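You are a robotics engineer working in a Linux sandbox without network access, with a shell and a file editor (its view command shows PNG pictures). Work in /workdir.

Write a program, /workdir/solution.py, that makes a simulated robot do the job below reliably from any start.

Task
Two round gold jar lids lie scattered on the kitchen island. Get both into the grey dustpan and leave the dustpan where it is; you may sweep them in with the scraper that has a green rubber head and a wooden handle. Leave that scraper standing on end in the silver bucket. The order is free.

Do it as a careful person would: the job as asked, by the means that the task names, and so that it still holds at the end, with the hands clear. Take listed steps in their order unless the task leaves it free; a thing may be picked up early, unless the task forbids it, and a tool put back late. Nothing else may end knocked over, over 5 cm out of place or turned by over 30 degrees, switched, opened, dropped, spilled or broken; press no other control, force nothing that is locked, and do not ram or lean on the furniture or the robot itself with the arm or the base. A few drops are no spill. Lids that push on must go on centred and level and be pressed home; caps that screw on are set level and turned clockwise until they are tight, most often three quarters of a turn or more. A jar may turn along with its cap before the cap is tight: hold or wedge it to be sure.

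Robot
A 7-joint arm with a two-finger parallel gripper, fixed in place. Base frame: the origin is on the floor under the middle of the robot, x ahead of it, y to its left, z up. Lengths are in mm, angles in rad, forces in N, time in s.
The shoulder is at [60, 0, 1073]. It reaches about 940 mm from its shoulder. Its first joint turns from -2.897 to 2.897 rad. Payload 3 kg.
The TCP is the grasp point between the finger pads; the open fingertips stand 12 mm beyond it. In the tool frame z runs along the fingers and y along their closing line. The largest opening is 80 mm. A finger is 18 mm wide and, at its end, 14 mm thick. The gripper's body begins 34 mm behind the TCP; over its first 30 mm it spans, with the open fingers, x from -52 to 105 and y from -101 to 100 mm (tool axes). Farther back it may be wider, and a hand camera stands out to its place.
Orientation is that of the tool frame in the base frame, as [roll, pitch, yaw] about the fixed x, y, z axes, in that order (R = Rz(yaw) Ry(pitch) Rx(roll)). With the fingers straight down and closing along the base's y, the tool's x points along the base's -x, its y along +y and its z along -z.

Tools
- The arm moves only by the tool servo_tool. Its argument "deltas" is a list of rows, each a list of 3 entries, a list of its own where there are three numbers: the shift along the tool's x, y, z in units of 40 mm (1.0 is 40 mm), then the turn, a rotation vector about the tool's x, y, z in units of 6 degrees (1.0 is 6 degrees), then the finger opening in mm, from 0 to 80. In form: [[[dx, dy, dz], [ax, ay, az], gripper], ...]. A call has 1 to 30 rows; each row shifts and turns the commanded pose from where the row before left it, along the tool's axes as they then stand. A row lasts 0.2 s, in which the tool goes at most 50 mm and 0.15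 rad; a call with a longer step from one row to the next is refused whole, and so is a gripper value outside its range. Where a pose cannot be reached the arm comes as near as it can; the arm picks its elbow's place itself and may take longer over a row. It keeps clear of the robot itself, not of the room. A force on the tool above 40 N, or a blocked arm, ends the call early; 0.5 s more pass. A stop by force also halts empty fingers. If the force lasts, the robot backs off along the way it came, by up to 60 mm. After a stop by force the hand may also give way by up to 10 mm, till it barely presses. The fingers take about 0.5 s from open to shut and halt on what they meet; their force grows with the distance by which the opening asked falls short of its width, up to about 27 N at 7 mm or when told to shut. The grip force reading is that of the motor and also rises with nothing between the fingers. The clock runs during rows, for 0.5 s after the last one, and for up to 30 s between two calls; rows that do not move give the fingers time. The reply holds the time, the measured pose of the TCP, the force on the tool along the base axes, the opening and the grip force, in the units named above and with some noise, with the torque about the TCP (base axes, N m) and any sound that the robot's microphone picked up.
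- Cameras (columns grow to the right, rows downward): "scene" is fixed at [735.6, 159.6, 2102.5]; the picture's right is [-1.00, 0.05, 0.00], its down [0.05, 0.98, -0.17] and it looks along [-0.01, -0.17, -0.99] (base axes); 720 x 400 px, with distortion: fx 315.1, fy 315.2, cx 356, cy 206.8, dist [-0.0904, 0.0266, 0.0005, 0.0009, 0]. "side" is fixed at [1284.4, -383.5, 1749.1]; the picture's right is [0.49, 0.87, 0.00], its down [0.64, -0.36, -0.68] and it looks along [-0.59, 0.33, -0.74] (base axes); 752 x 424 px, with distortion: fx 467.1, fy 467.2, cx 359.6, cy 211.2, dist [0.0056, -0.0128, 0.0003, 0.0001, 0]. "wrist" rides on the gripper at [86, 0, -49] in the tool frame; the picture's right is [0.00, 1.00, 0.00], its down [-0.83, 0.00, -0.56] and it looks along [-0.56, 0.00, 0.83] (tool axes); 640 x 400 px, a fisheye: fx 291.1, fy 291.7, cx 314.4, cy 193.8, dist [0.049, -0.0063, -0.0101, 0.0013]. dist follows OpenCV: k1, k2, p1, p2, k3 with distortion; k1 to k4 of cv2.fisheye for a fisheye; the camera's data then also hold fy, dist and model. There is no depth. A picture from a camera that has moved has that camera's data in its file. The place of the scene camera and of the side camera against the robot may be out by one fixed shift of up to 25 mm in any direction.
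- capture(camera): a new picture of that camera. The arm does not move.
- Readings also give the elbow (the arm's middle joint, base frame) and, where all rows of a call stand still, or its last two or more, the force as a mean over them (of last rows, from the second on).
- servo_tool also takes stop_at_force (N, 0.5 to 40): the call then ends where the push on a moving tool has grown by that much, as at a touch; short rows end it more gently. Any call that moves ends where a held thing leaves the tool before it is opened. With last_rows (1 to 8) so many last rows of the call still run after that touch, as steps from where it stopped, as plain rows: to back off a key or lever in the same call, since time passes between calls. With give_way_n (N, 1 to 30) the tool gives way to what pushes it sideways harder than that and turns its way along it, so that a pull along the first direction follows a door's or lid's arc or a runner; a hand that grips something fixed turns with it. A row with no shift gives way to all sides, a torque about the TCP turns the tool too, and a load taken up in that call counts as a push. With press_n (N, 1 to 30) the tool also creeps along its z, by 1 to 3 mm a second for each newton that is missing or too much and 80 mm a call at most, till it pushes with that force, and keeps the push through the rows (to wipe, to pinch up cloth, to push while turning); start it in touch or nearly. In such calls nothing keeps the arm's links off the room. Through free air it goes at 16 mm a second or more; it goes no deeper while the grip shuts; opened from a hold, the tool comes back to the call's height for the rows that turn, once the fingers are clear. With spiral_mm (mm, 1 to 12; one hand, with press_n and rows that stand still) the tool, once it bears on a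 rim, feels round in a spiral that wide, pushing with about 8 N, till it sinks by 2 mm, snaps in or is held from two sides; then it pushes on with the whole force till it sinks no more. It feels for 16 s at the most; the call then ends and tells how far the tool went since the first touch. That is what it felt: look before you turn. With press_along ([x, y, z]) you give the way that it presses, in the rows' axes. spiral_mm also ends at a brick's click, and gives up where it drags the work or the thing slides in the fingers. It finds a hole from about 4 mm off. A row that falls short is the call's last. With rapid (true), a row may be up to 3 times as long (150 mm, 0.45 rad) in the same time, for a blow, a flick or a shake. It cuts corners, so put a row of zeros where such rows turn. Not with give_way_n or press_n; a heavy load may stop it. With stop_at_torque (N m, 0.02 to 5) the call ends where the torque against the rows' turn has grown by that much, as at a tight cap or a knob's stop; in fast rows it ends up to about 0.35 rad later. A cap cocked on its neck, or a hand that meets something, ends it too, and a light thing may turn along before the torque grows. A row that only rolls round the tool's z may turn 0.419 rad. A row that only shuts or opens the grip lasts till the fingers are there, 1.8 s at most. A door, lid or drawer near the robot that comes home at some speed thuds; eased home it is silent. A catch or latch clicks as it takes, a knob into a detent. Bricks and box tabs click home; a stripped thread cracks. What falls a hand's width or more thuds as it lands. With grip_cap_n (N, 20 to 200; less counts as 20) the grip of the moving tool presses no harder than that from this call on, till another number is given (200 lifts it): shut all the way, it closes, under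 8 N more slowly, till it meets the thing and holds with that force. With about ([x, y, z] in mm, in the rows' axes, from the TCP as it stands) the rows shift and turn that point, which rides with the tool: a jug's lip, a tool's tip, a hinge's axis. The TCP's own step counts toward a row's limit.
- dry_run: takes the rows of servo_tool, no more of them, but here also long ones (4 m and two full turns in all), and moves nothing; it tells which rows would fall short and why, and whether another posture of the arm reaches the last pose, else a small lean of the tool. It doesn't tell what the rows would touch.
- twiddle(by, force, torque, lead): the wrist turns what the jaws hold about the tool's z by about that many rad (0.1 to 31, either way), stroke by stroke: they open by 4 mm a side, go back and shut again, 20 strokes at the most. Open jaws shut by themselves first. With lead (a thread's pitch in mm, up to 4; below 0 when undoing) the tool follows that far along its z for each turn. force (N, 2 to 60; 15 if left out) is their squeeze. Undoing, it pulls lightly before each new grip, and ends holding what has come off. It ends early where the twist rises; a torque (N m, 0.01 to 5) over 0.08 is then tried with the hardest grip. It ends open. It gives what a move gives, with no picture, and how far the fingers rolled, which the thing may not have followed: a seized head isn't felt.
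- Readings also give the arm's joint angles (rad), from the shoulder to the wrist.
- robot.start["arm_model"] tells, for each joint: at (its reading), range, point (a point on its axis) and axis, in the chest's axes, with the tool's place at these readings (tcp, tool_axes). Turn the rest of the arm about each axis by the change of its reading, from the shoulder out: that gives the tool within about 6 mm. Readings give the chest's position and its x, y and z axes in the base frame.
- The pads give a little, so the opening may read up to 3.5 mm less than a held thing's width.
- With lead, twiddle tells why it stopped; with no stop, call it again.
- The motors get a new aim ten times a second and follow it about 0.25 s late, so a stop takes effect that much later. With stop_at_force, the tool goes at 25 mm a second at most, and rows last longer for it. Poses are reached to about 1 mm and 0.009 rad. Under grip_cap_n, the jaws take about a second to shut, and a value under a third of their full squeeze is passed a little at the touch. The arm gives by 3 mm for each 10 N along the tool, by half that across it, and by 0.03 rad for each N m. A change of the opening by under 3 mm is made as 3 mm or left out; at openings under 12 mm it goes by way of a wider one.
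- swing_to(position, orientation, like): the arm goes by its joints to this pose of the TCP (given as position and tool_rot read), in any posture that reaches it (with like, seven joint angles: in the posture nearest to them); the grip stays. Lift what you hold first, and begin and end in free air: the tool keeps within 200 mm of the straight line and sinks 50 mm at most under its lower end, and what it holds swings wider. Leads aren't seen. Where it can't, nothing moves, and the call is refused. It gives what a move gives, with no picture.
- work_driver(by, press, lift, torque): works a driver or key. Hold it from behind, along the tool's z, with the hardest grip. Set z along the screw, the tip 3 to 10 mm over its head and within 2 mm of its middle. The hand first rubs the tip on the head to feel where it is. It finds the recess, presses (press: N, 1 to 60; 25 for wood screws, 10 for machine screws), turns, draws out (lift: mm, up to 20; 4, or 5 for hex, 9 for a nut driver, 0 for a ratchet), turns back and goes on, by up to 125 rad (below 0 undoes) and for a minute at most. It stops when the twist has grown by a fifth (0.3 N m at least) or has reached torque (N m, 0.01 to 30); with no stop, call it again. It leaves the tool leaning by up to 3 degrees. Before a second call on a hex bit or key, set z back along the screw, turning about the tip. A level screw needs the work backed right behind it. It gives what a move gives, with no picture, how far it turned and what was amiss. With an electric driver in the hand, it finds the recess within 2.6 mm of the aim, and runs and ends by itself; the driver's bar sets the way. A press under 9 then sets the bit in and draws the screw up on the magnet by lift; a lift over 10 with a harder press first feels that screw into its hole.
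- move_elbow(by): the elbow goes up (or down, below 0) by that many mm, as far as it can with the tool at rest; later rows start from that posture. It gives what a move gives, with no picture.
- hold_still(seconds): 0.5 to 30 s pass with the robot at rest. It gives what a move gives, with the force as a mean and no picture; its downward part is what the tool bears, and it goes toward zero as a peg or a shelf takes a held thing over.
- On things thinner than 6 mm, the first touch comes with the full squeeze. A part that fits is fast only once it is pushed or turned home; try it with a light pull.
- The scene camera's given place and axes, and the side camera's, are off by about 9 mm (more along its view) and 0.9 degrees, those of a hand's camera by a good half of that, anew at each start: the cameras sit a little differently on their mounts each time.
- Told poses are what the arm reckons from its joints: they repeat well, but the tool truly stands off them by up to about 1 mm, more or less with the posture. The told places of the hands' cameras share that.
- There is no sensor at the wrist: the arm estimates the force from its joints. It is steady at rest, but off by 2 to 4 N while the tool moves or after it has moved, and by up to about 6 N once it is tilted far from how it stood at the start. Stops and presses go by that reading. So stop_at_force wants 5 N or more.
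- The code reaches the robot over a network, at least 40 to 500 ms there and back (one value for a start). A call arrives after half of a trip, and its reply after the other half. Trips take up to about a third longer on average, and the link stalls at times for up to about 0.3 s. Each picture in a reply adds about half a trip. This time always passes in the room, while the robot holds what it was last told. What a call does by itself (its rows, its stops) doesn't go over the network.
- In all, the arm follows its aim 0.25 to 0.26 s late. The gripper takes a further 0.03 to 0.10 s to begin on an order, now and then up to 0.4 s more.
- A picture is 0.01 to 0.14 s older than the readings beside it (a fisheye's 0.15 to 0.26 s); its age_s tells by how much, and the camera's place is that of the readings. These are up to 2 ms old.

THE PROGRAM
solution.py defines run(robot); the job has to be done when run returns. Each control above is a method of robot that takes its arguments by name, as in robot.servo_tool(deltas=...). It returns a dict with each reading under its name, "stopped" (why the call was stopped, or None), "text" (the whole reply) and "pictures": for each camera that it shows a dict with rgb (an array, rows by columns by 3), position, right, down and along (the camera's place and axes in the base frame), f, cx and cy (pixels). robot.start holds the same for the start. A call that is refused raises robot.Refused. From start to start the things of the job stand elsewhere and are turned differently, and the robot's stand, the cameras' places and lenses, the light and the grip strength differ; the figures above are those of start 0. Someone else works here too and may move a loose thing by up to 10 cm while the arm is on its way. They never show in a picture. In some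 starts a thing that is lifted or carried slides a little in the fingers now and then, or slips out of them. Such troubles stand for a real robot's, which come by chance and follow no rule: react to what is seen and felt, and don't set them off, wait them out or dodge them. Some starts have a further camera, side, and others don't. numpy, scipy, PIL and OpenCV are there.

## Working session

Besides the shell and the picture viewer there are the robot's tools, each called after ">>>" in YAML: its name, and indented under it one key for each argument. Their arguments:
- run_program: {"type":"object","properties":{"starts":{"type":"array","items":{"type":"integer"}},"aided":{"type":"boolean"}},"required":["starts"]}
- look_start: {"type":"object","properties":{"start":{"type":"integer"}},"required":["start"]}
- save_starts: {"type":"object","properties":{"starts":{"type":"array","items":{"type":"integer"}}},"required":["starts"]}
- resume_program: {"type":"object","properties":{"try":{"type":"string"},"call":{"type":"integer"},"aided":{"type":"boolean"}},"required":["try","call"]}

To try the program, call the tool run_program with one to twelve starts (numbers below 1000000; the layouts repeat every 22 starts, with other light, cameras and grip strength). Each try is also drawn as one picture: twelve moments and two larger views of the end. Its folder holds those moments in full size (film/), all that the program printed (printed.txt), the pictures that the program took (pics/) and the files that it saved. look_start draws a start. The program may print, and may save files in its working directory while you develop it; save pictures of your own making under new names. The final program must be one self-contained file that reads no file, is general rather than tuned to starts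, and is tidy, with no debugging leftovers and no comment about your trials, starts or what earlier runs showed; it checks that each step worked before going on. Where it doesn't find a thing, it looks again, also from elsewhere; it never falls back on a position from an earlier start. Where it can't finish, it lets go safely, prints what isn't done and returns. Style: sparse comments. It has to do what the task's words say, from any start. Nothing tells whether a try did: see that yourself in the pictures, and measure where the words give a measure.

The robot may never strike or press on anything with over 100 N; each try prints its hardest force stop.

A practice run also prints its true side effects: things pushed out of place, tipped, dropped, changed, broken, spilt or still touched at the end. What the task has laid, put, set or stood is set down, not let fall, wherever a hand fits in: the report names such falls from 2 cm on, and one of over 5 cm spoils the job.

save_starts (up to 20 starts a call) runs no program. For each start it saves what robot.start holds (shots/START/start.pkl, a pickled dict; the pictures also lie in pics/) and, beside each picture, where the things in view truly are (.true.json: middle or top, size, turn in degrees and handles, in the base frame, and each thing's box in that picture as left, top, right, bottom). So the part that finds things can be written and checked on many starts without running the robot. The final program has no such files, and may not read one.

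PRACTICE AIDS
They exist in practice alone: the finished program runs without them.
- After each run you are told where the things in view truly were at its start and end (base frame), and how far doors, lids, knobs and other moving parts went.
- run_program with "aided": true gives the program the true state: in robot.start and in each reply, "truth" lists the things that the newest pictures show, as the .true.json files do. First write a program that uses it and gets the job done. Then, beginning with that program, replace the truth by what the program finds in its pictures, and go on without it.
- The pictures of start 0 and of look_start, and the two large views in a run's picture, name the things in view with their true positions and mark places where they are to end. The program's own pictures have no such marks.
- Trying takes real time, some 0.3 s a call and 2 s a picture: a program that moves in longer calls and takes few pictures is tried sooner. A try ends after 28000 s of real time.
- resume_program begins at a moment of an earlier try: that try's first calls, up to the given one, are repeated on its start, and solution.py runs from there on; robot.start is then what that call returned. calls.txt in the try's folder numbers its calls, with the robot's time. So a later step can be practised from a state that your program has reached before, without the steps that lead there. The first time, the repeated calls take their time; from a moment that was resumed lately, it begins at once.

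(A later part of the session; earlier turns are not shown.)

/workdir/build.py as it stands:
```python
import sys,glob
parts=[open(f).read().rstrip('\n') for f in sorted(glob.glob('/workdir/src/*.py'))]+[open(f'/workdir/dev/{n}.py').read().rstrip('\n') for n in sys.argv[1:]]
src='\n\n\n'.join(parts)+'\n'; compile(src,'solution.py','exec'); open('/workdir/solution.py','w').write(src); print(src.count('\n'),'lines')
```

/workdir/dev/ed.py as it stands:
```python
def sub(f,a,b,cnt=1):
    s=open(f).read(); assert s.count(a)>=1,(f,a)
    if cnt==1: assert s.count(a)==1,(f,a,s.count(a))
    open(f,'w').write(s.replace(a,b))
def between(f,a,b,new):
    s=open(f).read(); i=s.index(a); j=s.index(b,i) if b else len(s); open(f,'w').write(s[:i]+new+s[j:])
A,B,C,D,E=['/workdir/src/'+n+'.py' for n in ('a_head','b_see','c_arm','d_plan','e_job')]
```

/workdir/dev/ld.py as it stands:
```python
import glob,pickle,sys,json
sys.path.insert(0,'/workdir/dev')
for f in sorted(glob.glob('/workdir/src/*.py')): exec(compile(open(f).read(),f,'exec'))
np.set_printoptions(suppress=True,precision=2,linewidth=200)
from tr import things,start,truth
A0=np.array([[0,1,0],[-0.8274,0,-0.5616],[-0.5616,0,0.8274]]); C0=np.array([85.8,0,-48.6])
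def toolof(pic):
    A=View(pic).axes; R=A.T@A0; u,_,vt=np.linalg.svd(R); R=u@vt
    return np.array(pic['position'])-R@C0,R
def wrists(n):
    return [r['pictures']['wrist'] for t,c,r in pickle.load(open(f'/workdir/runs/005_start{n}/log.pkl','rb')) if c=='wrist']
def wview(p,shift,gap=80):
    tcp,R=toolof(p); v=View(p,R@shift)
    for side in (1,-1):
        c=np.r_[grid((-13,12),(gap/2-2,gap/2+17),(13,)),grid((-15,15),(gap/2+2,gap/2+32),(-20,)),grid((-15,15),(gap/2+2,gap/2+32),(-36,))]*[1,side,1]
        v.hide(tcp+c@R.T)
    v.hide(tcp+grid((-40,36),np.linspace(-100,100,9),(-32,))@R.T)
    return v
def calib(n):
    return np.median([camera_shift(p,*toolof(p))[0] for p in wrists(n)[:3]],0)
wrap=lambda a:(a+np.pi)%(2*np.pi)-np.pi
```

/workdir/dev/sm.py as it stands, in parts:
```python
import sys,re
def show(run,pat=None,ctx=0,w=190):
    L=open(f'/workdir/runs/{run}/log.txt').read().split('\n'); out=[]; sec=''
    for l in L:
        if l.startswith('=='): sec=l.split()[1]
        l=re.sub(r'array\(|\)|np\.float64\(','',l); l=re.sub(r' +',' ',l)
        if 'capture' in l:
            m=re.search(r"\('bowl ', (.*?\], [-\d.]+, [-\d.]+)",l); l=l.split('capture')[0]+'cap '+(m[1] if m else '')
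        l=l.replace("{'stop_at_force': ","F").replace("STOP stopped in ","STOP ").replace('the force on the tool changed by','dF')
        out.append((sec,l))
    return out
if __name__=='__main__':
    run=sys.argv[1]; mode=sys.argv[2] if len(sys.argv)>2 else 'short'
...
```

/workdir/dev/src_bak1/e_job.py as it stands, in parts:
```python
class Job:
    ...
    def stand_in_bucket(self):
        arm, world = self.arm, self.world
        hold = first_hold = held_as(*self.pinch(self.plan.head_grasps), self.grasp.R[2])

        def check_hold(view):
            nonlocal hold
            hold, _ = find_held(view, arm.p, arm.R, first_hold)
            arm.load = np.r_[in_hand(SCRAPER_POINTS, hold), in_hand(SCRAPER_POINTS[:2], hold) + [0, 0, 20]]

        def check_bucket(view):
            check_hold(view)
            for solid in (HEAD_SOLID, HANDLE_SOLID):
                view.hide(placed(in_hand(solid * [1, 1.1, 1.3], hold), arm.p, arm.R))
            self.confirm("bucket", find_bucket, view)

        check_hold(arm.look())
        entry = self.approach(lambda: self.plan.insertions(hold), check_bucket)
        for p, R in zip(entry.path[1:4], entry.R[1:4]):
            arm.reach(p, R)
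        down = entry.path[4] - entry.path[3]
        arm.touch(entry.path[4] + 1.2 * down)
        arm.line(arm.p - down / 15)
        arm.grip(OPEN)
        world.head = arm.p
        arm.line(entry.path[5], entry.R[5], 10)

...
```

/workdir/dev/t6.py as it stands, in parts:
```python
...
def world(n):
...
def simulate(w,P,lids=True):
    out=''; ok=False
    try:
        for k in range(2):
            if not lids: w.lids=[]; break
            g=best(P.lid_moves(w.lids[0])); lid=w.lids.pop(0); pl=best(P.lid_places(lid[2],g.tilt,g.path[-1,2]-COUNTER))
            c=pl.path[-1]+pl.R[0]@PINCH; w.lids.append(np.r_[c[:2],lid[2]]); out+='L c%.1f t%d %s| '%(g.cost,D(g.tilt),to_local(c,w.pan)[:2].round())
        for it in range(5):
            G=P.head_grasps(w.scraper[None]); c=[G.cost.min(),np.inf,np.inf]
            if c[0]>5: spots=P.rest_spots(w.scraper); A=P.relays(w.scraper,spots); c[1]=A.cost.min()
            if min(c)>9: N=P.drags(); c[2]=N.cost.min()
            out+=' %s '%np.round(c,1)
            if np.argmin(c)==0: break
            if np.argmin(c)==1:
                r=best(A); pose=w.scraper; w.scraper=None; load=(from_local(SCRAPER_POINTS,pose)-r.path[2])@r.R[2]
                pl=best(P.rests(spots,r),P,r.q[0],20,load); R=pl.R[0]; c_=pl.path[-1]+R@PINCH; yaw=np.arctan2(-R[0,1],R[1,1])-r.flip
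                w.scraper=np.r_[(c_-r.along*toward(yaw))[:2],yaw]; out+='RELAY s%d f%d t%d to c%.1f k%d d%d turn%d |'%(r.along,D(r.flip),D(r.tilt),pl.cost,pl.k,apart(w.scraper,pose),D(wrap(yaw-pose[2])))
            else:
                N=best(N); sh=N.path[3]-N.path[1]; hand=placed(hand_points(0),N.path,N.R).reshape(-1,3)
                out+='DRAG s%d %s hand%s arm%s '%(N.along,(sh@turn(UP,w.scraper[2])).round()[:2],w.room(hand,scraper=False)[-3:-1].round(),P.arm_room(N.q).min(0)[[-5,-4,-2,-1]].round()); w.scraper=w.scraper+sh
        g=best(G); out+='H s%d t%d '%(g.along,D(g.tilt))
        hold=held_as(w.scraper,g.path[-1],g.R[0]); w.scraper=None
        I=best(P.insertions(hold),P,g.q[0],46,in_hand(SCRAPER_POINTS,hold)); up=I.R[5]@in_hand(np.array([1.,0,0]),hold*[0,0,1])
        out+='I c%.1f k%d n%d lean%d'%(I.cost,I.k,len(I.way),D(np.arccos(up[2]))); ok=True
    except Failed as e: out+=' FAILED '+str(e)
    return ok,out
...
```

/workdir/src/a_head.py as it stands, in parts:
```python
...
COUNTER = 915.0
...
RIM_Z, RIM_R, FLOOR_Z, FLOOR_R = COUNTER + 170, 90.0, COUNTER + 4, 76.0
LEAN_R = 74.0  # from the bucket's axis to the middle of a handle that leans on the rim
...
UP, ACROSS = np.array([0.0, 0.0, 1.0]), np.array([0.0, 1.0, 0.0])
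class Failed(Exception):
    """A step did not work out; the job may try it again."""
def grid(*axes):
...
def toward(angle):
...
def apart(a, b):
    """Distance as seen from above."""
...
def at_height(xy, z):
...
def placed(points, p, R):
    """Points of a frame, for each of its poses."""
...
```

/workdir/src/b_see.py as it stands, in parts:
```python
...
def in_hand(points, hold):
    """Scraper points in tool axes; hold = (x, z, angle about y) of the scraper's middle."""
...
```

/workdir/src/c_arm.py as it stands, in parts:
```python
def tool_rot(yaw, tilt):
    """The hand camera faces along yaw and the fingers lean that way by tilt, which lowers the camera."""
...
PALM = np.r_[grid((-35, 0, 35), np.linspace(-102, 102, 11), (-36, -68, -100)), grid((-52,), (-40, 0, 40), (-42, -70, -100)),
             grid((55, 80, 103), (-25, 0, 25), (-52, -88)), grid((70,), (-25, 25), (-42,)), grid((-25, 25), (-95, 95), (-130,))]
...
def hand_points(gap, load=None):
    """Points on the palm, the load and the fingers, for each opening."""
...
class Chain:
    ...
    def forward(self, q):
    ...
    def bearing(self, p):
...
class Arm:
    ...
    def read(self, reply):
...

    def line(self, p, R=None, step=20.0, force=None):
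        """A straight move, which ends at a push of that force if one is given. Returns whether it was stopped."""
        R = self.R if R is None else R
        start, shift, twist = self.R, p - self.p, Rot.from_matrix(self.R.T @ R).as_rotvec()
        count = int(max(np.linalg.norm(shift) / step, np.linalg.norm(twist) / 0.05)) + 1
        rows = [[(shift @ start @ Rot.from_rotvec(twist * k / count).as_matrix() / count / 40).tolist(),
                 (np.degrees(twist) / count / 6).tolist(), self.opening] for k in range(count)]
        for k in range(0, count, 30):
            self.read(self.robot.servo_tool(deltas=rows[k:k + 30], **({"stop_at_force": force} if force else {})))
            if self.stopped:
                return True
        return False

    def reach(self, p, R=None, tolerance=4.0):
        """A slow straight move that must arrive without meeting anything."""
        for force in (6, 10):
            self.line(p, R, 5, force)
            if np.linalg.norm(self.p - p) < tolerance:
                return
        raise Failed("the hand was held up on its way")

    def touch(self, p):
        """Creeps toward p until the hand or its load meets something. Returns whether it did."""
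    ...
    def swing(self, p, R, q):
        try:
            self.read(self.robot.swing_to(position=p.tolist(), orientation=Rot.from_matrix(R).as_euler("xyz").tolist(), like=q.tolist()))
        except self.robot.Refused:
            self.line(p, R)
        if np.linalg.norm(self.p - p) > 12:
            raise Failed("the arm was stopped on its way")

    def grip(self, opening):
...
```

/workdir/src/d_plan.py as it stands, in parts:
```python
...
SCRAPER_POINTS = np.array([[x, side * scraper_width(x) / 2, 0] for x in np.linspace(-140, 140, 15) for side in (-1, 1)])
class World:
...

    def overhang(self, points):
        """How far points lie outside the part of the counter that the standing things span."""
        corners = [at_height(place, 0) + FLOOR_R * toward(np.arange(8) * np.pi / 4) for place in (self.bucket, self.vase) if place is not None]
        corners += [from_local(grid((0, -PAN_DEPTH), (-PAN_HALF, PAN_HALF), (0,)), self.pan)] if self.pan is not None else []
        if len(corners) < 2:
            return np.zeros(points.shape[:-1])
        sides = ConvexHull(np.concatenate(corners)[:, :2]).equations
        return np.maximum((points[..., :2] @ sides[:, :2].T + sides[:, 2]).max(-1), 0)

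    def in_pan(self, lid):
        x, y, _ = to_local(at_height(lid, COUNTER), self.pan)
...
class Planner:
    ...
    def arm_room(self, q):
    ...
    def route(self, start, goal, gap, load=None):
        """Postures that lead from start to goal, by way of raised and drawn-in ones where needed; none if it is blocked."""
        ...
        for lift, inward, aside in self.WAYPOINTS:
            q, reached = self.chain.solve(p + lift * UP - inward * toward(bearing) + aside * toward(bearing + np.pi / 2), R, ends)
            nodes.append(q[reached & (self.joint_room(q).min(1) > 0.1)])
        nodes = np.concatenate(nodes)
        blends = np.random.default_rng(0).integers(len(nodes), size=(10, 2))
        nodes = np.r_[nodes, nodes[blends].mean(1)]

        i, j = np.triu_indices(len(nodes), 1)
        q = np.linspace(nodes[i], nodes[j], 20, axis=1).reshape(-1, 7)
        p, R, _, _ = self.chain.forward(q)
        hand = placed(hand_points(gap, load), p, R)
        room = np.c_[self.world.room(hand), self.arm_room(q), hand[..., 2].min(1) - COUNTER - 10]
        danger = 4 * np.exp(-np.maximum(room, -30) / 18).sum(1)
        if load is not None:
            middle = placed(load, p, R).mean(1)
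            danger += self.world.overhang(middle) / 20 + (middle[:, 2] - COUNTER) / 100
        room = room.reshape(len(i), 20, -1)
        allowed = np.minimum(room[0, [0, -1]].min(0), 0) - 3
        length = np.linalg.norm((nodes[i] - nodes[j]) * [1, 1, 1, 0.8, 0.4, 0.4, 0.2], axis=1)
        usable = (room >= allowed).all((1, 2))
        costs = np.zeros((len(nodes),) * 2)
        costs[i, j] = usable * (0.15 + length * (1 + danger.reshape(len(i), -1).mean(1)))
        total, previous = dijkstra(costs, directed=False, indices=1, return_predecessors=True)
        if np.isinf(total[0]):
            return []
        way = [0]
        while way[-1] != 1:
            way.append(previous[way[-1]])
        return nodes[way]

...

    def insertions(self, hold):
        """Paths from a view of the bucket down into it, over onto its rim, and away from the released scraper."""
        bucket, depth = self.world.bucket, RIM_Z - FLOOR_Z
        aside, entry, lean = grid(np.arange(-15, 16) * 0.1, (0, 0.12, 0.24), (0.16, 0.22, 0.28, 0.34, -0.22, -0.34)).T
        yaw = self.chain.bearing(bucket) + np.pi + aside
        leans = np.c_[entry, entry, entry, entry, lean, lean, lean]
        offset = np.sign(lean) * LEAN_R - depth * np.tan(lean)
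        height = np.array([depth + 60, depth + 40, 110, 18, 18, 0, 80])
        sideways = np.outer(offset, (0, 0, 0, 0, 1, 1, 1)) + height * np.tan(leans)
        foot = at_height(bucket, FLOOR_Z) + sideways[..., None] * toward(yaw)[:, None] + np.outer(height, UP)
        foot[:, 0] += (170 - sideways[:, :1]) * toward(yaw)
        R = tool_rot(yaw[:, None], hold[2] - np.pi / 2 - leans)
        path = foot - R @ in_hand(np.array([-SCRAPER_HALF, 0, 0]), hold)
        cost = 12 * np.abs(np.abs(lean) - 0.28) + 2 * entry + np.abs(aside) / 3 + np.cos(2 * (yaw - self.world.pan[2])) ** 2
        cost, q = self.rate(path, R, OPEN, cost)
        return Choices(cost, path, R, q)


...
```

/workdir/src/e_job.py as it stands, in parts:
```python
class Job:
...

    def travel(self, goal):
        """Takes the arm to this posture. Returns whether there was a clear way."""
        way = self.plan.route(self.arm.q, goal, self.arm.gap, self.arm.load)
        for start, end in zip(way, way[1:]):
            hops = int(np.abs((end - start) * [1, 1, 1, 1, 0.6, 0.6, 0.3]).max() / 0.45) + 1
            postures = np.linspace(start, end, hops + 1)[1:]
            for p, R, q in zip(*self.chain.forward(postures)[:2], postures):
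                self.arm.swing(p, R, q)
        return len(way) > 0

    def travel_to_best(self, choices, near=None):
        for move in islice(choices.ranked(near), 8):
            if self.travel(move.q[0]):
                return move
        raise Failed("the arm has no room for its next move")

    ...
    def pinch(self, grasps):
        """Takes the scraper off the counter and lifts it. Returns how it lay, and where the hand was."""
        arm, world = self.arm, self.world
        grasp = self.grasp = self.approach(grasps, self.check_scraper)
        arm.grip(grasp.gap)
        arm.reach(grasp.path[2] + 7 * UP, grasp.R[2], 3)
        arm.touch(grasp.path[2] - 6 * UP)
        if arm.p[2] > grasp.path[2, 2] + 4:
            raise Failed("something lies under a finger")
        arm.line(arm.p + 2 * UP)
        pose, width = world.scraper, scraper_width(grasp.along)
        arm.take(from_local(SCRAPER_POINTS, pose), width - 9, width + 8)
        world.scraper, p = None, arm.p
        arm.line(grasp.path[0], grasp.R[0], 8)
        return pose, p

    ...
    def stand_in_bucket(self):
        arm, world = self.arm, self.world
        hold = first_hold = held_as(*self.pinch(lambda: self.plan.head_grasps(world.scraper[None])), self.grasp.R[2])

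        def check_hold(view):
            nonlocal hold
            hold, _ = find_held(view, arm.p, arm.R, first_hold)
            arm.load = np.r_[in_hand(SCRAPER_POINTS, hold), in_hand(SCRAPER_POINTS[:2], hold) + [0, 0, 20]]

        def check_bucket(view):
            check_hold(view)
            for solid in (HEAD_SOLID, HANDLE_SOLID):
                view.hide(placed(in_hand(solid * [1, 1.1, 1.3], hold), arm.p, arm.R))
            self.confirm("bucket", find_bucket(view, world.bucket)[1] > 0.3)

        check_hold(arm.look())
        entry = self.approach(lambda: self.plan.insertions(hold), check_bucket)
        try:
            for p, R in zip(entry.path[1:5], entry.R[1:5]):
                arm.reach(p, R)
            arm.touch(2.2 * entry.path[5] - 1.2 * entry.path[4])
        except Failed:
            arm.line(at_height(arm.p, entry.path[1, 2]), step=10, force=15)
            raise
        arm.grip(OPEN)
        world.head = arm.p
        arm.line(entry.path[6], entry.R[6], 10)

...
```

```bash
cd /workdir/dev && python - <<'EOF'
from ed import *
between(C,'    def line(self','    def reach','''    def follow(self, p, R, force=None):
        """Moves through these close poses; a push of that force, if one is given, ends it. Returns whether it was stopped."""
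        before = np.r_[[self.R], R[:-1]]
        shifts = np.einsum("ni,nij->nj", np.diff(np.r_[[self.p], p], axis=0), before) / 40
        turns = Rot.from_matrix(before.transpose(0, 2, 1) @ R).as_rotvec(degrees=True) / 6
        rows = [[shift.tolist(), twist.tolist(), self.opening] for shift, twist in zip(shifts, turns)]
        for k in range(0, len(rows), 30):
            self.read(self.robot.servo_tool(deltas=rows[k:k + 30], **({"stop_at_force": force} if force else {})))
            if self.stopped:
                return True
        return False

    def line(self, p, R=None, step=20.0, force=None):
        twist = np.zeros(3) if R is None else Rot.from_matrix(self.R.T @ R).as_rotvec()
        count = int(max(np.linalg.norm(p - self.p) / step, np.linalg.norm(twist) / 0.05)) + 1
        part = np.arange(1, count + 1)[:, None] / count
        return self.follow(self.p + part * (p - self.p), self.R @ Rot.from_rotvec(part * twist).as_matrix(), force)

''')
sub(C,'''            self.line(p, R)
        if np.linalg.norm(self.p - p) > 12:
            raise Failed("the arm was stopped on its way")
''','''            self.line(p, R)
        return bool(self.stopped)
''')
between(E,'    def travel(','    def travel_to_best','''    def travel(self, goal):
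        """Takes the arm to this posture. Returns whether there was a clear way."""
        arm = self.arm
        way = self.plan.route(arm.q, goal, arm.gap, arm.load)
        for end in way[1:]:
            stride = 0.45 if arm.load is None else 0.035
            postures = np.linspace(arm.q, end, int(np.abs((end - arm.q) * [1, 1, 1, 1, 0.6, 0.6, 0.4]).max() / stride) + 2)[1:]
            p, R, _, _ = self.chain.forward(postures)
            stopped = any(map(arm.swing, p, R, postures)) if arm.load is None else arm.follow(p, R)
            if stopped or np.linalg.norm(arm.p - p[-1]) > 20:
                raise Failed("the arm was stopped on its way")
        return len(way) > 0

''')
sub(E,'''        arm.line(arm.p + 2 * UP)
''','''        arm.line(arm.p + 0.8 * UP)
''')
sub(E,'''            for p, R in zip(entry.path[1:5], entry.R[1:5]):
                arm.reach(p, R)
            arm.touch(2.2 * entry.path[5] - 1.2 * entry.path[4])''','''            for p, R in zip(entry.path[1:4], entry.R[1:4]):
                arm.reach(p, R)
            arm.touch(2.2 * entry.path[4] - 1.2 * entry.path[3])''')
sub(E,'entry.path[1, 2]','entry.path[0, 2]')
sub(E,'entry.path[6], entry.R[6]','entry.path[5], entry.R[5]')
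sub(E,'world.bucket)[1] > 0.3','world.bucket)[1] > 0.15')
between(D,'    def insertions','        R = tool_rot(yaw[:, None]','''    def insertions(self, hold):
        """Paths down into the bucket, over onto its rim, and away from the released scraper."""
        bucket, depth = self.world.bucket, RIM_Z - FLOOR_Z
        aside, entry, lean = grid(np.arange(-15, 16) * 0.1, (0, 0.12, 0.24), (0.18, 0.26, 0.33, -0.26, -0.33)).T
        yaw = self.chain.bearing(bucket) + np.pi + aside
        leans = np.c_[entry, entry, entry, lean, lean, lean]
        height = np.array([depth + 40, 110, 18, 18, 0, 80])
        sideways = np.outer(np.sign(lean) * LEAN_R - depth * np.tan(lean), (0, 0, 0, 1, 1, 1)) + height * np.tan(leans)
        foot = at_height(bucket, FLOOR_Z) + sideways[..., None] * toward(yaw)[:, None] + np.outer(height, UP)
''')
sub(D,'''12 * np.abs(np.abs(lean) - 0.28) + 2 * entry + np.abs(aside) / 3 + np.cos(2 * (yaw - self.world.pan[2])) ** 2
''','''10 * (0.33 - np.abs(lean)) + 2 * entry + np.abs(aside) / 3 + np.cos(2 * (yaw - self.world.pan[2])) ** 2
        cost += self.world.overhang(path[:, 0] - 150 * R[:, 0, :, 2]) / 200
''')
sub(D,'''    def overhang(self, points):
        """How far points lie outside the part of the counter that the standing things span."""''','''    def overhang(self, points, inset=0.0):
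        """How far points lie outside the part of the counter that the standing things span."""''')
sub(D,'.max(-1), 0)\n\n    def in_pan','.max(-1) + inset, 0)\n\n    def in_pan')
between(D,'        hand = placed(hand_points(gap, load), p, R)','        room = room.reshape','''        points = hand_points(gap, load)
        hand = placed(points, p, R)
        droop = np.zeros(len(points))
        if load is not None:
            droop[len(PALM):len(PALM) + len(load)] = 0.15 * np.linalg.norm(load, axis=1)
        room = np.c_[self.world.room(hand, droop), self.arm_room(q), hand[..., 2].min(1) - COUNTER - 10]
        danger = 4 * np.exp(-np.maximum(room, -30) / 18).sum(1)
        if load is not None:
            middle = placed(load, p, R).mean(1)
            fall = middle[:, 2] - COUNTER
            danger += self.world.overhang(middle, 0.3 * fall) / 12 + fall / 100
''')
sub(D,'''        costs[i, j] = usable * (0.15 + length * (1 + danger.reshape(len(i), -1).mean(1)))''','''        danger = danger.reshape(len(i), -1)
        costs[i, j] = usable * (0.15 + length * (1 + 0.7 * danger.mean(1) + 0.3 * danger.max(1)))''')
s=open('t6.py').read().replace('up=I.R[5]@','up=I.R[4]@').replace("ok=True\n","""ok=True
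        q=np.concatenate([np.linspace(a,b,30) for a,b in zip(I.way,I.way[1:])]); p,R,_,_=P.chain.forward(q); L=placed(in_hand(SCRAPER_POINTS,hold),p,R); mid=L.mean(1)
        out+=' load%s hand%s over%d len%.1f'%(w.room(L).min(0)[1:].round(),w.room(placed(hand_points(46),p,R)).min(0)[1:].round(),w.overhang(mid,100).max()-100,np.abs(np.diff(I.way,axis=0)).max(1).sum()); simulate.way=(p,L)
""")
open('t6.py','w').write(s)
EOF
export OMP_NUM_THREADS=1; (python t6.py 0 1 2 3 4 5 6 7 8  > o1.txt 2>&1 & python t6.py 9 10 11 12 13 16 18 19 20 > o2.txt 2>&1; wait); cat o1.txt o2.txt | sed 's/^\([0-9]*\) .* H s/\1 H s/'
```

```text
0 H s100 t20 I c0.4 k0 n4 lean19 load[ 23.  38. 147.] hand[ -7. 119. 117.] over-69 len2.1 4s
1 H s100 t20 I c1.2 k0 n3 lean19 load[ 32.  52. 137.] hand[ 48.  12. 102.] over-51 len3.3 1s
2 H s100 t11 I c1.1 k0 n4 lean19 load[20. 35. 79.] hand[97. 26. 87.] over-70 len3.0 4s
3 H s100 t20 I c1.2 k0 n4 lean19 load[ 32.  55. 147.] hand[ -8. 108. 117.] over-50 len1.7 4s
4  [ inf 14.7 17.1]  FAILED none 6s
5 H s100 t11 I c1.3 k0 n4 lean19 load[12. 42. 87.] hand[ 45.  14. 101.] over-29 len3.3 5s
6 H s100 t11 I c1.3 k0 n4 lean19 load[  0.  89. 131.] hand[ 38.   8. 114.] over-27 len2.8 4s
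7 H s100 t20 I c1.1 k0 n3 lean19 load[ 27.  58. 185.] hand[ 64.  29. 132.] over-70 len3.2 4s
8 H s100 t11 I c0.4 k0 n4 lean19 load[32. 49. 78.] hand[ 82. 161.  78.] over-18 len3.3 8s
9 H s100 t11 I c1.3 k0 n5 lean19 load[32. 63. 47.] hand[186.  24.  49.] over-6 len3.5 1s
10 H s100 t20 I c1.2 k0 n3 lean19 load[ 32.  52. 142.] hand[ 49.   6. 103.] over-47 len3.4 1s
11 H s100 t20 I c1.0 k0 n4 lean19 load[ 32.  66. 154.] hand[ 23.  21. 115.] over-48 len3.0 1s
12 H s112 t11 I c1.3 k0 n3 lean19 load[32. 37. 84.] hand[79.  4. 95.] over-39 len2.6 1s
13 H s100 t20 I c1.2 k0 n3 lean19 load[32. 43. 97.] hand[82. 29. 93.] over-70 len3.3 1s
16 H s100 t11 I c1.1 k0 n4 lean19 load[10. 41. 74.] hand[97.  3. 90.] over-50 len3.3 4s
18 H s100 t11 I c1.1 k0 n4 lean19 load[ 5. 42. 75.] hand[97. 11. 90.] over-50 len3.2 4s
19 H s100 t20 I c1.2 k0 n3 lean19 load[ 32.  44. 117.] hand[71.  4. 93.] over-59 len3.4 1s
20 H s100 t11 I c1.0 k0 n4 lean19 load[ 32. 136.  71.] hand[23. 90. 88.] over-48 len1.8 5s
```

```bash
cd /workdir/dev && python - <<'EOF'
from ed import *
between(D,'        points = hand_points(gap, load)','        room = room.reshape','''        hand, danger = placed(hand_points(gap, load), p, R), 0
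        if load is not None:
            held = placed(load, p, R)
            drooping = held - 0.15 * apart(held, p[:, None])[..., None] * UP
            hand, fall = np.concatenate([hand, drooping], 1), held[..., 2].mean(1) - COUNTER
            danger = self.world.overhang(held.mean(1), 0.3 * fall) / 12 + fall / 100
        room = np.c_[self.world.room(hand), self.arm_room(q), hand[..., 2].min(1) - COUNTER - 10]
        danger = danger + 6 * np.exp(-np.maximum(room, -30) / 18).sum(1)
''')
sub(D,'nodes[j], 20, axis=1','nodes[j], 30, axis=1')
sub(D,'room.reshape(len(i), 20, -1)','room.reshape(len(i), 30, -1)')
s=open('t6.py').read().replace("simulate.way=(p,L)","Ld=L-0.15*apart(L,p[:,None])[...,None]*UP; out+=' droop%s start%s'%(w.room(Ld).min(0)[1:].round(),w.room(L[0])[1:].round())")
open('t6.py','w').write(s)
EOF
export OMP_NUM_THREADS=1; (python t6.py 0 1 2 3 4 5 6 7 8  > o1.txt 2>&1 & python t6.py 9 10 11 12 13 16 18 19 20 > o2.txt 2>&1; wait); cat o1.txt o2.txt | sed 's/^\([0-9]*\) .* H s/\1 H s/'
```

```text
0 H s100 t20 I c0.4 k0 n3 lean19 load[  7.   9. 147.] hand[  8. 131. 117.] over-70 len2.1 droop[  0.  37. 144.] start[ 92.  55. 147.] 4s
1 H s100 t20 I c1.2 k0 n3 lean19 load[ 32.  52. 137.] hand[ 48.  12. 102.] over-51 len3.3 droop[ 30.  66. 134.] start[ 60. 168. 137.] 1s
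2 H s100 t11 I c1.1 k0 n3 lean19 load[19. 43. 79.] hand[97. 26. 87.] over-70 len2.7 droop[ 7. 58. 73.] start[ 20. 203.  79.] 5s
3 H s100 t20 I c1.2 k0 n4 lean19 load[ 32.  47. 147.] hand[  7.  66. 117.] over-70 len2.3 droop[ 30.  55. 144.] start[ 92.  55. 147.] 4s
4 H s100 t11 I c1.1 k0 n4 lean19 load[23. 88. 84.] hand[132.  26.  93.] over-63 len3.8 droop[ 6. 88. 78.] start[ 38. 178.  84.] 5s
5 H s100 t11 I c1.3 k0 n3 lean19 load[ 5. 56. 87.] hand[ 45.  14. 101.] over-29 len2.9 droop[-2. 82. 82.] start[ 12. 191.  87.] 5s
6 H s100 t11 I c1.3 k0 n3 lean19 load[  0.  95. 131.] hand[ 60.   1. 114.] over-75 len2.5 droop[  3.  98. 128.] start[  0. 156. 131.] 4s
7 H s100 t20 I c1.1 k0 n3 lean19 load[ 14.  60. 185.] hand[ 62.  27. 132.] over-70 len2.8 droop[  3.  81. 183.] start[ 27. 198. 185.] 4s
8 H s100 t11 I c0.4 k0 n3 lean19 load[10. 11. 80.] hand[ 38. 163.  95.] over-70 len2.4 droop[ 0. 39. 74.] start[141. 142.  80.] 9s
9 H s100 t11 I c1.3 k0 n2 lean19 load[ 9. 38. 69.] hand[72.  1. 80.] over-30 len2.8 droop[ 4. 63. 62.] start[ 75. 160.  69.] 1s
10 H s100 t20 I c1.2 k0 n3 lean19 load[ 32.  52. 142.] hand[ 49.   6. 103.] over-47 len3.4 droop[ 30.  65. 139.] start[ 46. 162. 142.] 1s
11 H s100 t20 I c1.0 k0 n3 lean19 load[ 12.  71. 154.] hand[ 23.  21. 115.] over-48 len2.6 droop[  2.  91. 151.] start[ 57. 185. 154.] 1s
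12 H s112 t11 I c1.3 k0 n2 lean19 load[ 6. 54. 84.] hand[74. 10. 95.] over-45 len2.3 droop[-1. 76. 80.] start[ 65. 161.  84.] 1s
13 H s100 t20 I c1.2 k0 n3 lean19 load[32. 43. 97.] hand[82. 29. 93.] over-70 len3.3 droop[30. 62. 92.] start[ 55. 185.  97.] 1s
16 H s100 t11 I c1.1 k0 n3 lean19 load[10. 51. 74.] hand[97.  3. 90.] over-68 len2.9 droop[ 9. 56. 68.] start[ 10. 177.  74.] 5s
18 H s100 t11 I c1.1 k0 n3 lean19 load[ 5. 51. 75.] hand[97. 11. 90.] over-69 len2.8 droop[ 8. 58. 69.] start[  5. 189.  75.] 4s
19 H s100 t20 I c1.2 k0 n3 lean19 load[ 32.  44. 117.] hand[71.  4. 93.] over-59 len3.4 droop[ 30.  58. 113.] start[ 63. 153. 117.] 1s
20 H s100 t11 I c1.0 k0 n4 lean19 load[ 32. 133.  71.] hand[39. 43. 88.] over-70 len2.3 droop[ 30. 136.  39.] start[141. 136.  71.] 6s
```

```bash
cd /workdir/dev && python - <<'EOF'
from ed import *
sub(D,'danger = danger + 6 * np.exp(-np.maximum(room, -30) / 18).sum(1)','danger = danger + (80 * np.exp(-np.maximum(room, -10) / 10)).sum(1)')
sub(D,'''        danger = danger.reshape(len(i), -1)
        costs[i, j] = usable * (0.15 + length * (1 + 0.7 * danger.mean(1) + 0.3 * danger.max(1)))''','''        costs[i, j] = usable * (0.3 + length * (1 + danger.reshape(len(i), -1).mean(1)))''')
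EOF
export OMP_NUM_THREADS=1; (python t6.py 0 1 2 3 4 5 6 7 8  > o1.txt 2>&1 & python t6.py 9 10 11 12 13 16 18 19 20 > o2.txt 2>&1; wait); cat o1.txt o2.txt | sed 's/^\([0-9]*\) .* H s/\1 H s/'
```

```text
0 H s100 t20 I c0.4 k0 n4 lean19 load[ 27.  55. 111.] hand[  9. 153. 101.] over-69 len2.8 droop[19. 55. 99.] start[ 92.  55. 147.] 4s
1 H s100 t20 I c1.2 k0 n4 lean19 load[ 32.  36. 137.] hand[ 50.  14. 102.] over-69 len3.3 droop[ 30.  63. 134.] start[ 60. 168. 137.] 1s
2 H s100 t11 I c1.1 k0 n3 lean19 load[20. 35. 79.] hand[105.  31.  87.] over-70 len3.0 droop[23. 61. 73.] start[ 20. 203.  79.] 5s
3 H s100 t20 I c1.2 k0 n4 lean19 load[ 32.  45. 147.] hand[  9.  66. 117.] over-70 len2.4 droop[ 30.  55. 140.] start[ 92.  55. 147.] 4s
4 H s100 t11 I c1.1 k0 n4 lean19 load[ 32. 105.  84.] hand[175.  26.  93.] over-67 len3.8 droop[ 30. 105.  78.] start[ 38. 178.  84.] 5s
5 H s100 t11 I c1.3 k0 n3 lean19 load[12. 20. 87.] hand[ 87.  21. 101.] over-70 len3.2 droop[15. 48. 82.] start[ 12. 191.  87.] 5s
6 H s100 t11 I c1.3 k0 n4 lean19 load[  0.  93. 131.] hand[ 60.   1. 114.] over-75 len2.8 droop[  3.  95. 128.] start[  0. 156. 131.] 4s
7 H s100 t20 I c1.1 k0 n3 lean19 load[ 27.  58. 185.] hand[ 64.  29. 132.] over-70 len3.2 droop[ 30.  71. 183.] start[ 27. 198. 185.] 4s
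8 H s100 t11 I c0.4 k0 n5 lean19 load[32. 49. 80.] hand[ 79. 161.  88.] over-18 len3.4 droop[26. 77. 74.] start[141. 142.  80.] 10s
9 H s100 t11 I c1.3 k0 n5 lean19 load[32. 25. 69.] hand[144.  24.  79.] over-23 len3.7 droop[30. 53. 62.] start[ 75. 160.  69.] 1s
10 H s100 t20 I c1.2 k0 n4 lean19 load[ 32.  37. 142.] hand[ 52.   8. 103.] over-66 len3.4 droop[ 30.  64. 139.] start[ 46. 162. 142.] 1s
11 H s100 t20 I c1.0 k0 n4 lean19 load[ 32.  66. 154.] hand[ 23.  21. 115.] over-48 len3.0 droop[ 30.  84. 151.] start[ 57. 185. 154.] 1s
12 H s112 t11 I c1.3 k0 n4 lean19 load[32. 31. 84.] hand[107.  18.  95.] over-28 len2.8 droop[26. 60. 80.] start[ 65. 161.  84.] 1s
13 H s100 t20 I c1.2 k0 n3 lean19 load[32. 43. 97.] hand[82. 29. 93.] over-70 len3.3 droop[30. 62. 92.] start[ 55. 185.  97.] 1s
16 H s100 t11 I c1.1 k0 n4 lean19 load[10. 40. 74.] hand[104.  16.  90.] over-32 len3.4 droop[13. 67. 68.] start[ 10. 177.  74.] 5s
18 H s100 t11 I c1.1 k0 n3 lean19 load[ 5. 31. 75.] hand[107.  16.  90.] over-70 len3.2 droop[ 8. 56. 69.] start[  5. 189.  75.] 4s
19 H s100 t20 I c1.2 k0 n4 lean19 load[ 29.  70. 117.] hand[58. 11. 93.] over5 len3.7 droop[ 23.  93. 113.] start[ 63. 153. 117.] 1s
20 H s100 t11 I c1.0 k0 n4 lean19 load[32. 98. 71.] hand[55. 43. 88.] over-70 len2.4 droop[ 30. 126.  39.] start[141. 136.  71.] 6s
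```

```bash
cd /workdir/dev && python - <<'EOF'
from ed import *
sub(D,'self.arm_room(q), hand[..., 2].min(1) - COUNTER - 10]','self.arm_room(q), 3 * (hand[..., 2].min(1) - COUNTER - 12)]')
EOF
cd .. && python build.py shim
```

```text
1172 lines
```

>>> run_program:
  starts: [4,20,5,6,2,9,12,16]
  aided: true

```text
start 4: the program ran to its end; ended at 553 s after 212 calls; force stops 0; side effects: none; picture: runs/012_start4/film.png
truly, at the start (base frame, mm): salsa jar lid middle [670.0, 140.0, 922.0], turned -90.0 degrees; dustpan middle [382.0, 250.0, 947.0], turned 0.0 degrees; pesto jar lid middle [720.0, 230.0, 922.0], turned -90.0 degrees; bowl scraper middle [809.0, 335.0, 919.0], turned -5.0 degrees; ice bucket top [910.0, 180.0, 919.0], turned -90.0 degrees; napkin pack middle [390.0, 600.0, 997.0], turned -78.0 degrees; napkin holder middle [390.0, 600.0, 981.0], turned -78.0 degrees; bouquet middle [689.0, 592.0, 1227.0], turned -90.0 degrees; pen middle [620.0, 420.0, 919.0], turned -15.0 degrees; flower vase middle [670.0, 590.0, 1025.0], turned -90.0 degrees
truly, at the end (base frame, mm): salsa jar lid middle [455.0, 266.0, 927.0], turned -127.0 degrees; dustpan middle [382.0, 250.0, 947.0], turned 0.0 degrees; pesto jar lid middle [460.0, 177.0, 927.0], turned -160.0 degrees; bowl scraper middle [848.0, 195.0, 1052.0], turned 162.0 degrees; ice bucket top [910.0, 180.0, 919.0], turned -90.0 degrees; ice bucket middle [910.0, 180.0, 1000.0], turned -90.0 degrees
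truly, parts that move: bag clip jaw turns from 0 (shut) to 20 (open) degrees: -0 at the start, -0 to -0 on the way, -0 at the end
Trying again: the things keep changing their places.
Trying again: the things keep changing their places.
Trying again: the things keep changing their places.
Both lids lie in the dustpan and the scraper stands in the bucket.

start 20: the program ran to its end; ended at 477 s after 173 calls; force stops 0; side effects: none; picture: runs/012_start20/film.png
truly, at the start (base frame, mm): salsa jar lid middle [670.0, 90.0, 922.0], turned -90.0 degrees; dustpan middle [382.0, 200.0, 947.0], turned 0.0 degrees; pesto jar lid middle [720.0, 180.0, 922.0], turned -90.0 degrees; bowl scraper middle [745.0, 296.0, 919.0], turned 5.0 degrees; ice bucket top [910.0, 130.0, 919.0], turned -90.0 degrees; napkin pack middle [390.0, 550.0, 997.0], turned -78.0 degrees; napkin holder middle [390.0, 550.0, 981.0], turned -78.0 degrees
truly, at the end (base frame, mm): salsa jar lid middle [455.0, 171.0, 927.0], turned -82.0 degrees; dustpan middle [382.0, 200.0, 947.0], turned 0.0 degrees; pesto jar lid middle [454.0, 261.0, 927.0], turned -1.0 degrees; bowl scraper middle [881.0, 132.0, 1029.0], turned 158.0 degrees; ice bucket middle [910.0, 130.0, 1000.0], turned -90.0 degrees
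truly, parts that move: bag clip jaw turns from 0 (shut) to 20 (open) degrees: -0 at the start, -0 to -0 on the way, -0 at the end
Trying again: the things keep changing their places.
Trying again: the things keep changing their places.
Both lids lie in the dustpan and the scraper stands in the bucket.

start 5: the program ran to its end; ended at 245 s after 107 calls; force stops 0; side effects: none; picture: runs/012_start5/film.png
truly, at the start (base frame, mm): salsa jar lid middle [670.0, 190.0, 922.0], turned -90.0 degrees; dustpan middle [382.0, 300.0, 947.0], turned 0.0 degrees; pesto jar lid middle [720.0, 280.0, 922.0], turned -90.0 degrees; bowl scraper middle [783.0, 390.0, 919.0], turned 175.0 degrees; ice bucket top [910.0, 230.0, 919.0], turned -90.0 degrees; napkin pack middle [390.0, 650.0, 997.0], turned -78.0 degrees; napkin holder middle [390.0, 650.0, 981.0], turned -78.0 degrees
truly, at the end (base frame, mm): salsa jar lid middle [459.0, 273.0, 927.0], turned -68.0 degrees; dustpan middle [382.0, 300.0, 947.0], turned 0.0 degrees; pesto jar lid middle [460.0, 360.0, 927.0], turned 36.0 degrees; bowl scraper middle [851.0, 251.0, 1052.0], turned 160.0 degrees; ice bucket top [910.0, 230.0, 919.0], turned -90.0 degrees
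truly, parts that move: bag clip jaw turns from 0 (shut) to 20 (open) degrees: -0 at the start, -0 to -0 on the way, -0 at the end
Trying again: it slipped out of the fingers.
Both lids lie in the dustpan and the scraper stands in the bucket.

start 6: the program ran to its end; ended at 553 s after 214 calls; force stops 0; side effects: none; picture: runs/012_start6/film.png
truly, at the start (base frame, mm): salsa jar lid middle [375.0, 573.0, 922.0], turned -45.0 degrees; dustpan middle [93.0, 447.0, 947.0], turned 45.0 degrees; pesto jar lid middle [346.0, 672.0, 922.0], turned -45.0 degrees; bowl scraper middle [395.0, 897.0, 919.0], turned -148.0 degrees; ice bucket top [516.0, 771.0, 919.0], turned -45.0 degrees; napkin pack middle [-148.0, 700.0, 997.0], turned -33.0 degrees; napkin holder middle [-148.0, 700.0, 981.0], turned -33.0 degrees
truly, at the end (base frame, mm): salsa jar lid middle [164.0, 478.0, 927.0], turned -53.0 degrees; dustpan middle [93.0, 447.0, 947.0], turned 45.0 degrees; pesto jar lid middle [101.0, 542.0, 927.0], turned 77.0 degrees; bowl scraper middle [496.0, 748.0, 1029.0], turned -161.0 degrees; ice bucket top [516.0, 771.0, 919.0], turned -45.0 degrees
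truly, parts that move: bag clip jaw turns from 0 (shut) to 20 (open) degrees: -0 at the start, -0 to -0 on the way, -0 at the end
Trying again: the things keep changing their places.
Trying again: the things keep changing their places.
Trying again: it slipped out of the fingers.
Both lids lie in the dustpan and the scraper stands in the bucket.

start 2: the program ran to its end; ended at 337 s after 137 calls; force stops 0; side effects: none; picture: runs/012_start2/film.png
truly, at the start (base frame, mm): salsa jar lid middle [670.0, 140.0, 922.0], turned -90.0 degrees; dustpan middle [382.0, 250.0, 947.0], turned 0.0 degrees; pesto jar lid middle [720.0, 230.0, 922.0], turned -90.0 degrees; bowl scraper middle [851.0, 348.0, 919.0], turned 176.0 degrees; ice bucket top [910.0, 180.0, 919.0], turned -90.0 degrees
truly, at the end (base frame, mm): salsa jar lid middle [452.0, 220.0, 926.0], turned -79.0 degrees; dustpan middle [382.0, 250.0, 947.0], turned 0.0 degrees; pesto jar lid middle [449.0, 310.0, 926.0], turned -70.0 degrees; bowl scraper middle [849.0, 193.0, 1050.0], turned 162.0 degrees; ice bucket top [909.0, 180.0, 919.0], turned -90.0 degrees; ice bucket middle [909.0, 180.0, 1000.0], turned -90.0 degrees
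truly, parts that move: bag clip jaw turns from 0 (shut) to 20 (open) degrees: -0 at the start, -0 to -0 on the way, -0 at the end
Trying again: the things keep changing their places.
Both lids lie in the dustpan and the scraper stands in the bucket.

start 9: the program ran to its end; ended at 402 s after 164 calls; force stops 0; side effects: none; picture: runs/012_start9/film.png
truly, at the start (base frame, mm): salsa jar lid middle [670.0, 190.0, 922.0], turned -90.0 degrees; dustpan middle [382.0, 300.0, 947.0], turned 0.0 degrees; pesto jar lid middle [720.0, 280.0, 922.0], turned -90.0 degrees; bowl scraper middle [711.0, 392.0, 919.0], turned -180.0 degrees; ice bucket top [910.0, 230.0, 919.0], turned -90.0 degrees; napkin pack middle [390.0, 650.0, 997.0], turned -78.0 degrees; napkin holder middle [390.0, 650.0, 981.0], turned -78.0 degrees; pen middle [620.0, 470.0, 919.0], turned -15.0 degrees; bouquet middle [689.0, 642.0, 1227.0], turned -90.0 degrees
truly, at the end (base frame, mm): salsa jar lid middle [449.0, 268.0, 926.0], turned -82.0 degrees; dustpan middle [382.0, 300.0, 947.0], turned 0.0 degrees; pesto jar lid middle [450.0, 359.0, 926.0], turned -75.0 degrees; bowl scraper middle [845.0, 226.0, 1049.0], turned 178.0 degrees; ice bucket top [907.0, 230.0, 919.0], turned -89.0 degrees
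truly, parts that move: bag clip jaw turns from 0 (shut) to 20 (open) degrees: -0 at the start, -0 to -0 on the way, -0 at the end
Trying again: the things keep changing their places.
Trying again: the things keep changing their places.
Trying again: the scraper is no longer where it lay.
Both lids lie in the dustpan and the scraper stands in the bucket.

start 12: the program ran to its end; ended at 645 s after 223 calls; force stops 1, the hardest at 40 N; side effects: none; picture: runs/012_start12/film.png
truly, at the start (base frame, mm): salsa jar lid middle [375.0, 573.0, 922.0], turned -45.0 degrees; dustpan middle [93.0, 447.0, 947.0], turned 45.0 degrees; pesto jar lid middle [346.0, 672.0, 922.0], turned -45.0 degrees; bowl scraper middle [288.0, 767.0, 919.0], turned -134.0 degrees; ice bucket top [516.0, 771.0, 919.0], turned -45.0 degrees; napkin pack middle [-149.0, 700.0, 997.0], turned -33.0 degrees; napkin holder middle [-149.0, 700.0, 981.0], turned -33.0 degrees; bouquet middle [68.0, 906.0, 1227.0], turned -45.0 degrees
truly, at the end (base frame, mm): salsa jar lid middle [161.0, 479.0, 926.0], turned -35.0 degrees; dustpan middle [93.0, 447.0, 947.0], turned 45.0 degrees; pesto jar lid middle [96.0, 544.0, 926.0], turned 19.0 degrees; bowl scraper middle [462.0, 740.0, 1051.0], turned -156.0 degrees; ice bucket top [515.0, 771.0, 919.0], turned -45.0 degrees
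truly, parts that move: bag clip jaw turns from 0 (shut) to 20 (open) degrees: -0 at the start, -0 to -0 on the way, -0 at the end
Trying again: the things keep changing their places.
Trying again: the things keep changing their places.
Trying again: the things keep changing their places.
Trying again: the things keep changing their places.
Both lids lie in the dustpan and the scraper stands in the bucket.

start 16: the program ran to its end; ended at 486 s after 172 calls; force stops 0; side effects: none; picture: runs/012_start16/film.png
truly, at the start (base frame, mm): salsa jar lid middle [670.0, 140.0, 922.0], turned -90.0 degrees; dustpan middle [382.0, 250.0, 947.0], turned 0.0 degrees; pesto jar lid middle [720.0, 230.0, 922.0], turned -90.0 degrees; bowl scraper middle [855.0, 358.0, 919.0], turned 167.0 degrees; ice bucket top [910.0, 180.0, 919.0], turned -90.0 degrees; near bar stool middle [500.0, -31.0, 541.0], turned 180.0 degrees
truly, at the end (base frame, mm): salsa jar lid middle [457.0, 271.0, 927.0], turned -112.0 degrees; dustpan middle [382.0, 250.0, 947.0], turned 0.0 degrees; pesto jar lid middle [419.0, 203.0, 926.0], turned -163.0 degrees; bowl scraper middle [850.0, 200.0, 1052.0], turned 161.0 degrees; ice bucket top [910.0, 180.0, 919.0], turned -90.0 degrees; ice bucket middle [910.0, 180.0, 1000.0], turned -90.0 degrees
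truly, parts that move: bag clip jaw turns from 0 (shut) to 20 (open) degrees: -0 at the start, -0 to -0 on the way, -0 at the end
Trying again: the things keep changing their places.
Trying again: the things keep changing their places.
Both lids lie in the dustpan and the scraper stands in the bucket.
```

```bash
cd /workdir && python dev/sm.py 012_start2 'stand_in' | cut -c1-170 | sed -n 14,48p; echo; python dev/sm.py 012_start12 '.' | grep -B6 -A3 "STOP" | grep -v "dF as much" | grep -B6 -A3 STOP | cut -c1-250 | head -30
```

```text
 #115 servo 3 {} t 281.9 p [607.4, 297.2, 930.0] F [0.1, 0.2, 1.2] gap 49.0 q [ 0.51 0.33 -0. 2.06 -0.19 0.59 0.71] 
 #116 servo 9 {} t 284.4 p [609.0, 296.8, 994.2] F [0.2, 0.2, -1.6] gap 49.0 q [ 0.5 0.23 0.01 2.02 -0.16 0.73 0.68] 
 held_as [-98.17 30.61 0.2 ]
 #117 cap [716.0, 291.0, 983.0], 177.0, 0
 find_held [[-103.39, 33.41, 0.2 ], 15146.92]
 #118 servo 14 {} t 290.7 p [733.2, 192.6, 1231.4] F [-1.9, 3.5, -0.7] gap 49.0 q [ 0.38 0.11 -0.04 1.77 -0.74 0.68 -0.53] 
 #119 servo 17 {} t 294.9 p [793.6, 159.7, 1451.9] F [-3.2, 2.7, -0.4] gap 48.5 q [ 0.31 0.22 -0.05 1.32 -1.14 0.6 -1.94] 
 #120 servo 12 {} t 297.9 p [890.8, 179.1, 1373.0] F [-2.6, 4.4, 0.4] gap 48.5 q [ 0.29 0.6 -0.06 0.93 -1.1 0.59 -1.96] 
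 best {'cost': 1.0} [ 771.95 216. 1229.78]
 #121 cap [901.0, 175.0, 1268.0], 85.0, 90
 find_held [[-103.19, 32.27, 0.2 ], 16654.16]
 find_bucket [[912.52, 174.28], 0.39]
 #122 servo 1 {} t 300.2 p [891.6, 180.1, 1372.8] F [-2.9, 3.3, 0.8] gap 48.5 q [ 0.29 0.61 -0.06 0.92 -1.1 0.59 -1.97] 
 final {'cost': 1.0} [ 772.76 215.75 1229.58]
 #123 servo 20 F6} t 304.9 p [892.6, 180.2, 1276.7] F [-1.9, 2.6, 2.2] gap 48.5 q [ 0.36 0.57 -0.18 1.17 -1.34 0.48 -1.6 ] 
 #124 servo 19 F6} t 309.3 p [891.6, 180.2, 1183.5] F [-2.3, 4.8, 0.9] gap 48.5 q [ 0.43 0.61 -0.27 1.28 -1.58 0.45 -1.28] 
 #125 servo 21 F6} t 314.2 p [794.0, 210.3, 1167.9] F [-0.5, 2.5, -0.5] gap 48.5 q [ 0.71 0.38 -0.36 1.76 -2.19 0.89 -0.67] 
 #126 servo 28 F5} t 318.7 p [801.4, 207.9, 1142.8] F [-3.5, 4.7, 3.0] gap 48.5 q [ 0.7 0.43 -0.36 1.75 -2.21 0.9 -0.62] STOP row 19: dF as much as was asked; the command
 #127 cap [850.0, 193.0, 1050.0], 162.0, 113
 #128 servo 3 {} t 320.9 p [801.4, 207.9, 1142.8] F [-3.4, 4.5, 2.8] gap 80.0 q [ 0.7 0.43 -0.36 1.75 -2.21 0.9 -0.62] 
 #129 cap [849.0, 193.0, 1050.0], 162.0, 113
 #130 servo 10 {} t 324.3 p [773.2, 215.7, 1229.9] F [-1.1, 3.8, 0.2] gap 80.0 q [ 0.72 0.26 -0.35 1.78 -2.15 0.85 -0.79] 

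 best {'cost': 3.14} [160.68 481.43 934.5 ]
 #15 cap [288.0, 767.0, 919.0], -134.0, 0
 find_lip [[214.2 , 567.61, 0.77], 0.92]
 #16 servo 1 {} t 36.9 p [241.9, 563.3, 967.0] F [0.6, -0.2, -1.3] gap 59.7 q [ 1.11 0.25 0.15 2.02 -0.04 0.87 -3.03] 
 final {'cost': 3.14} [160.68 481.43 934.5 ]
 #17 servo 24 F6} t 42.5 p [161.5, 482.0, 967.1] F [0.9, 2.0, -1.4] gap 59.7 q [ 1.14 -0.02 0.22 2.39 0. 0.77 -2.96] 
 #18 servo 27 F5} t 47.6 p [161.5, 481.9, 937.3] F [0.5, 1.3, -0.5] gap 59.3 q [ 1.14 0.04 0.23 2.41 -0.02 0.69 -2.94] STOP row 22: the force on the tool passed its limit at 40 N (the readings are fro
 #19 servo 1 {} t 48.6 p [161.7, 481.8, 938.3] F [0.6, 1.4, -0.9] gap 59.3 q [ 1.14 0.04 0.23 2.41 -0.02 0.7 -2.94] 
 #20 servo 3 {} t 50.1 p [161.7, 481.8, 938.2] F [0.8, 1.3, -1.0] gap 73.3 q [ 1.14 0.04 0.23 2.41 -0.02 0.7 -2.94] 
 #21 servo 8 {} t 52.5 p [160.9, 481.4, 1012.2] F [-0.8, 0.9, -1.8] gap 73.3 q [ 1.13 -0.1 0.23 2.34 0.03 0.9 -2.98] 
```

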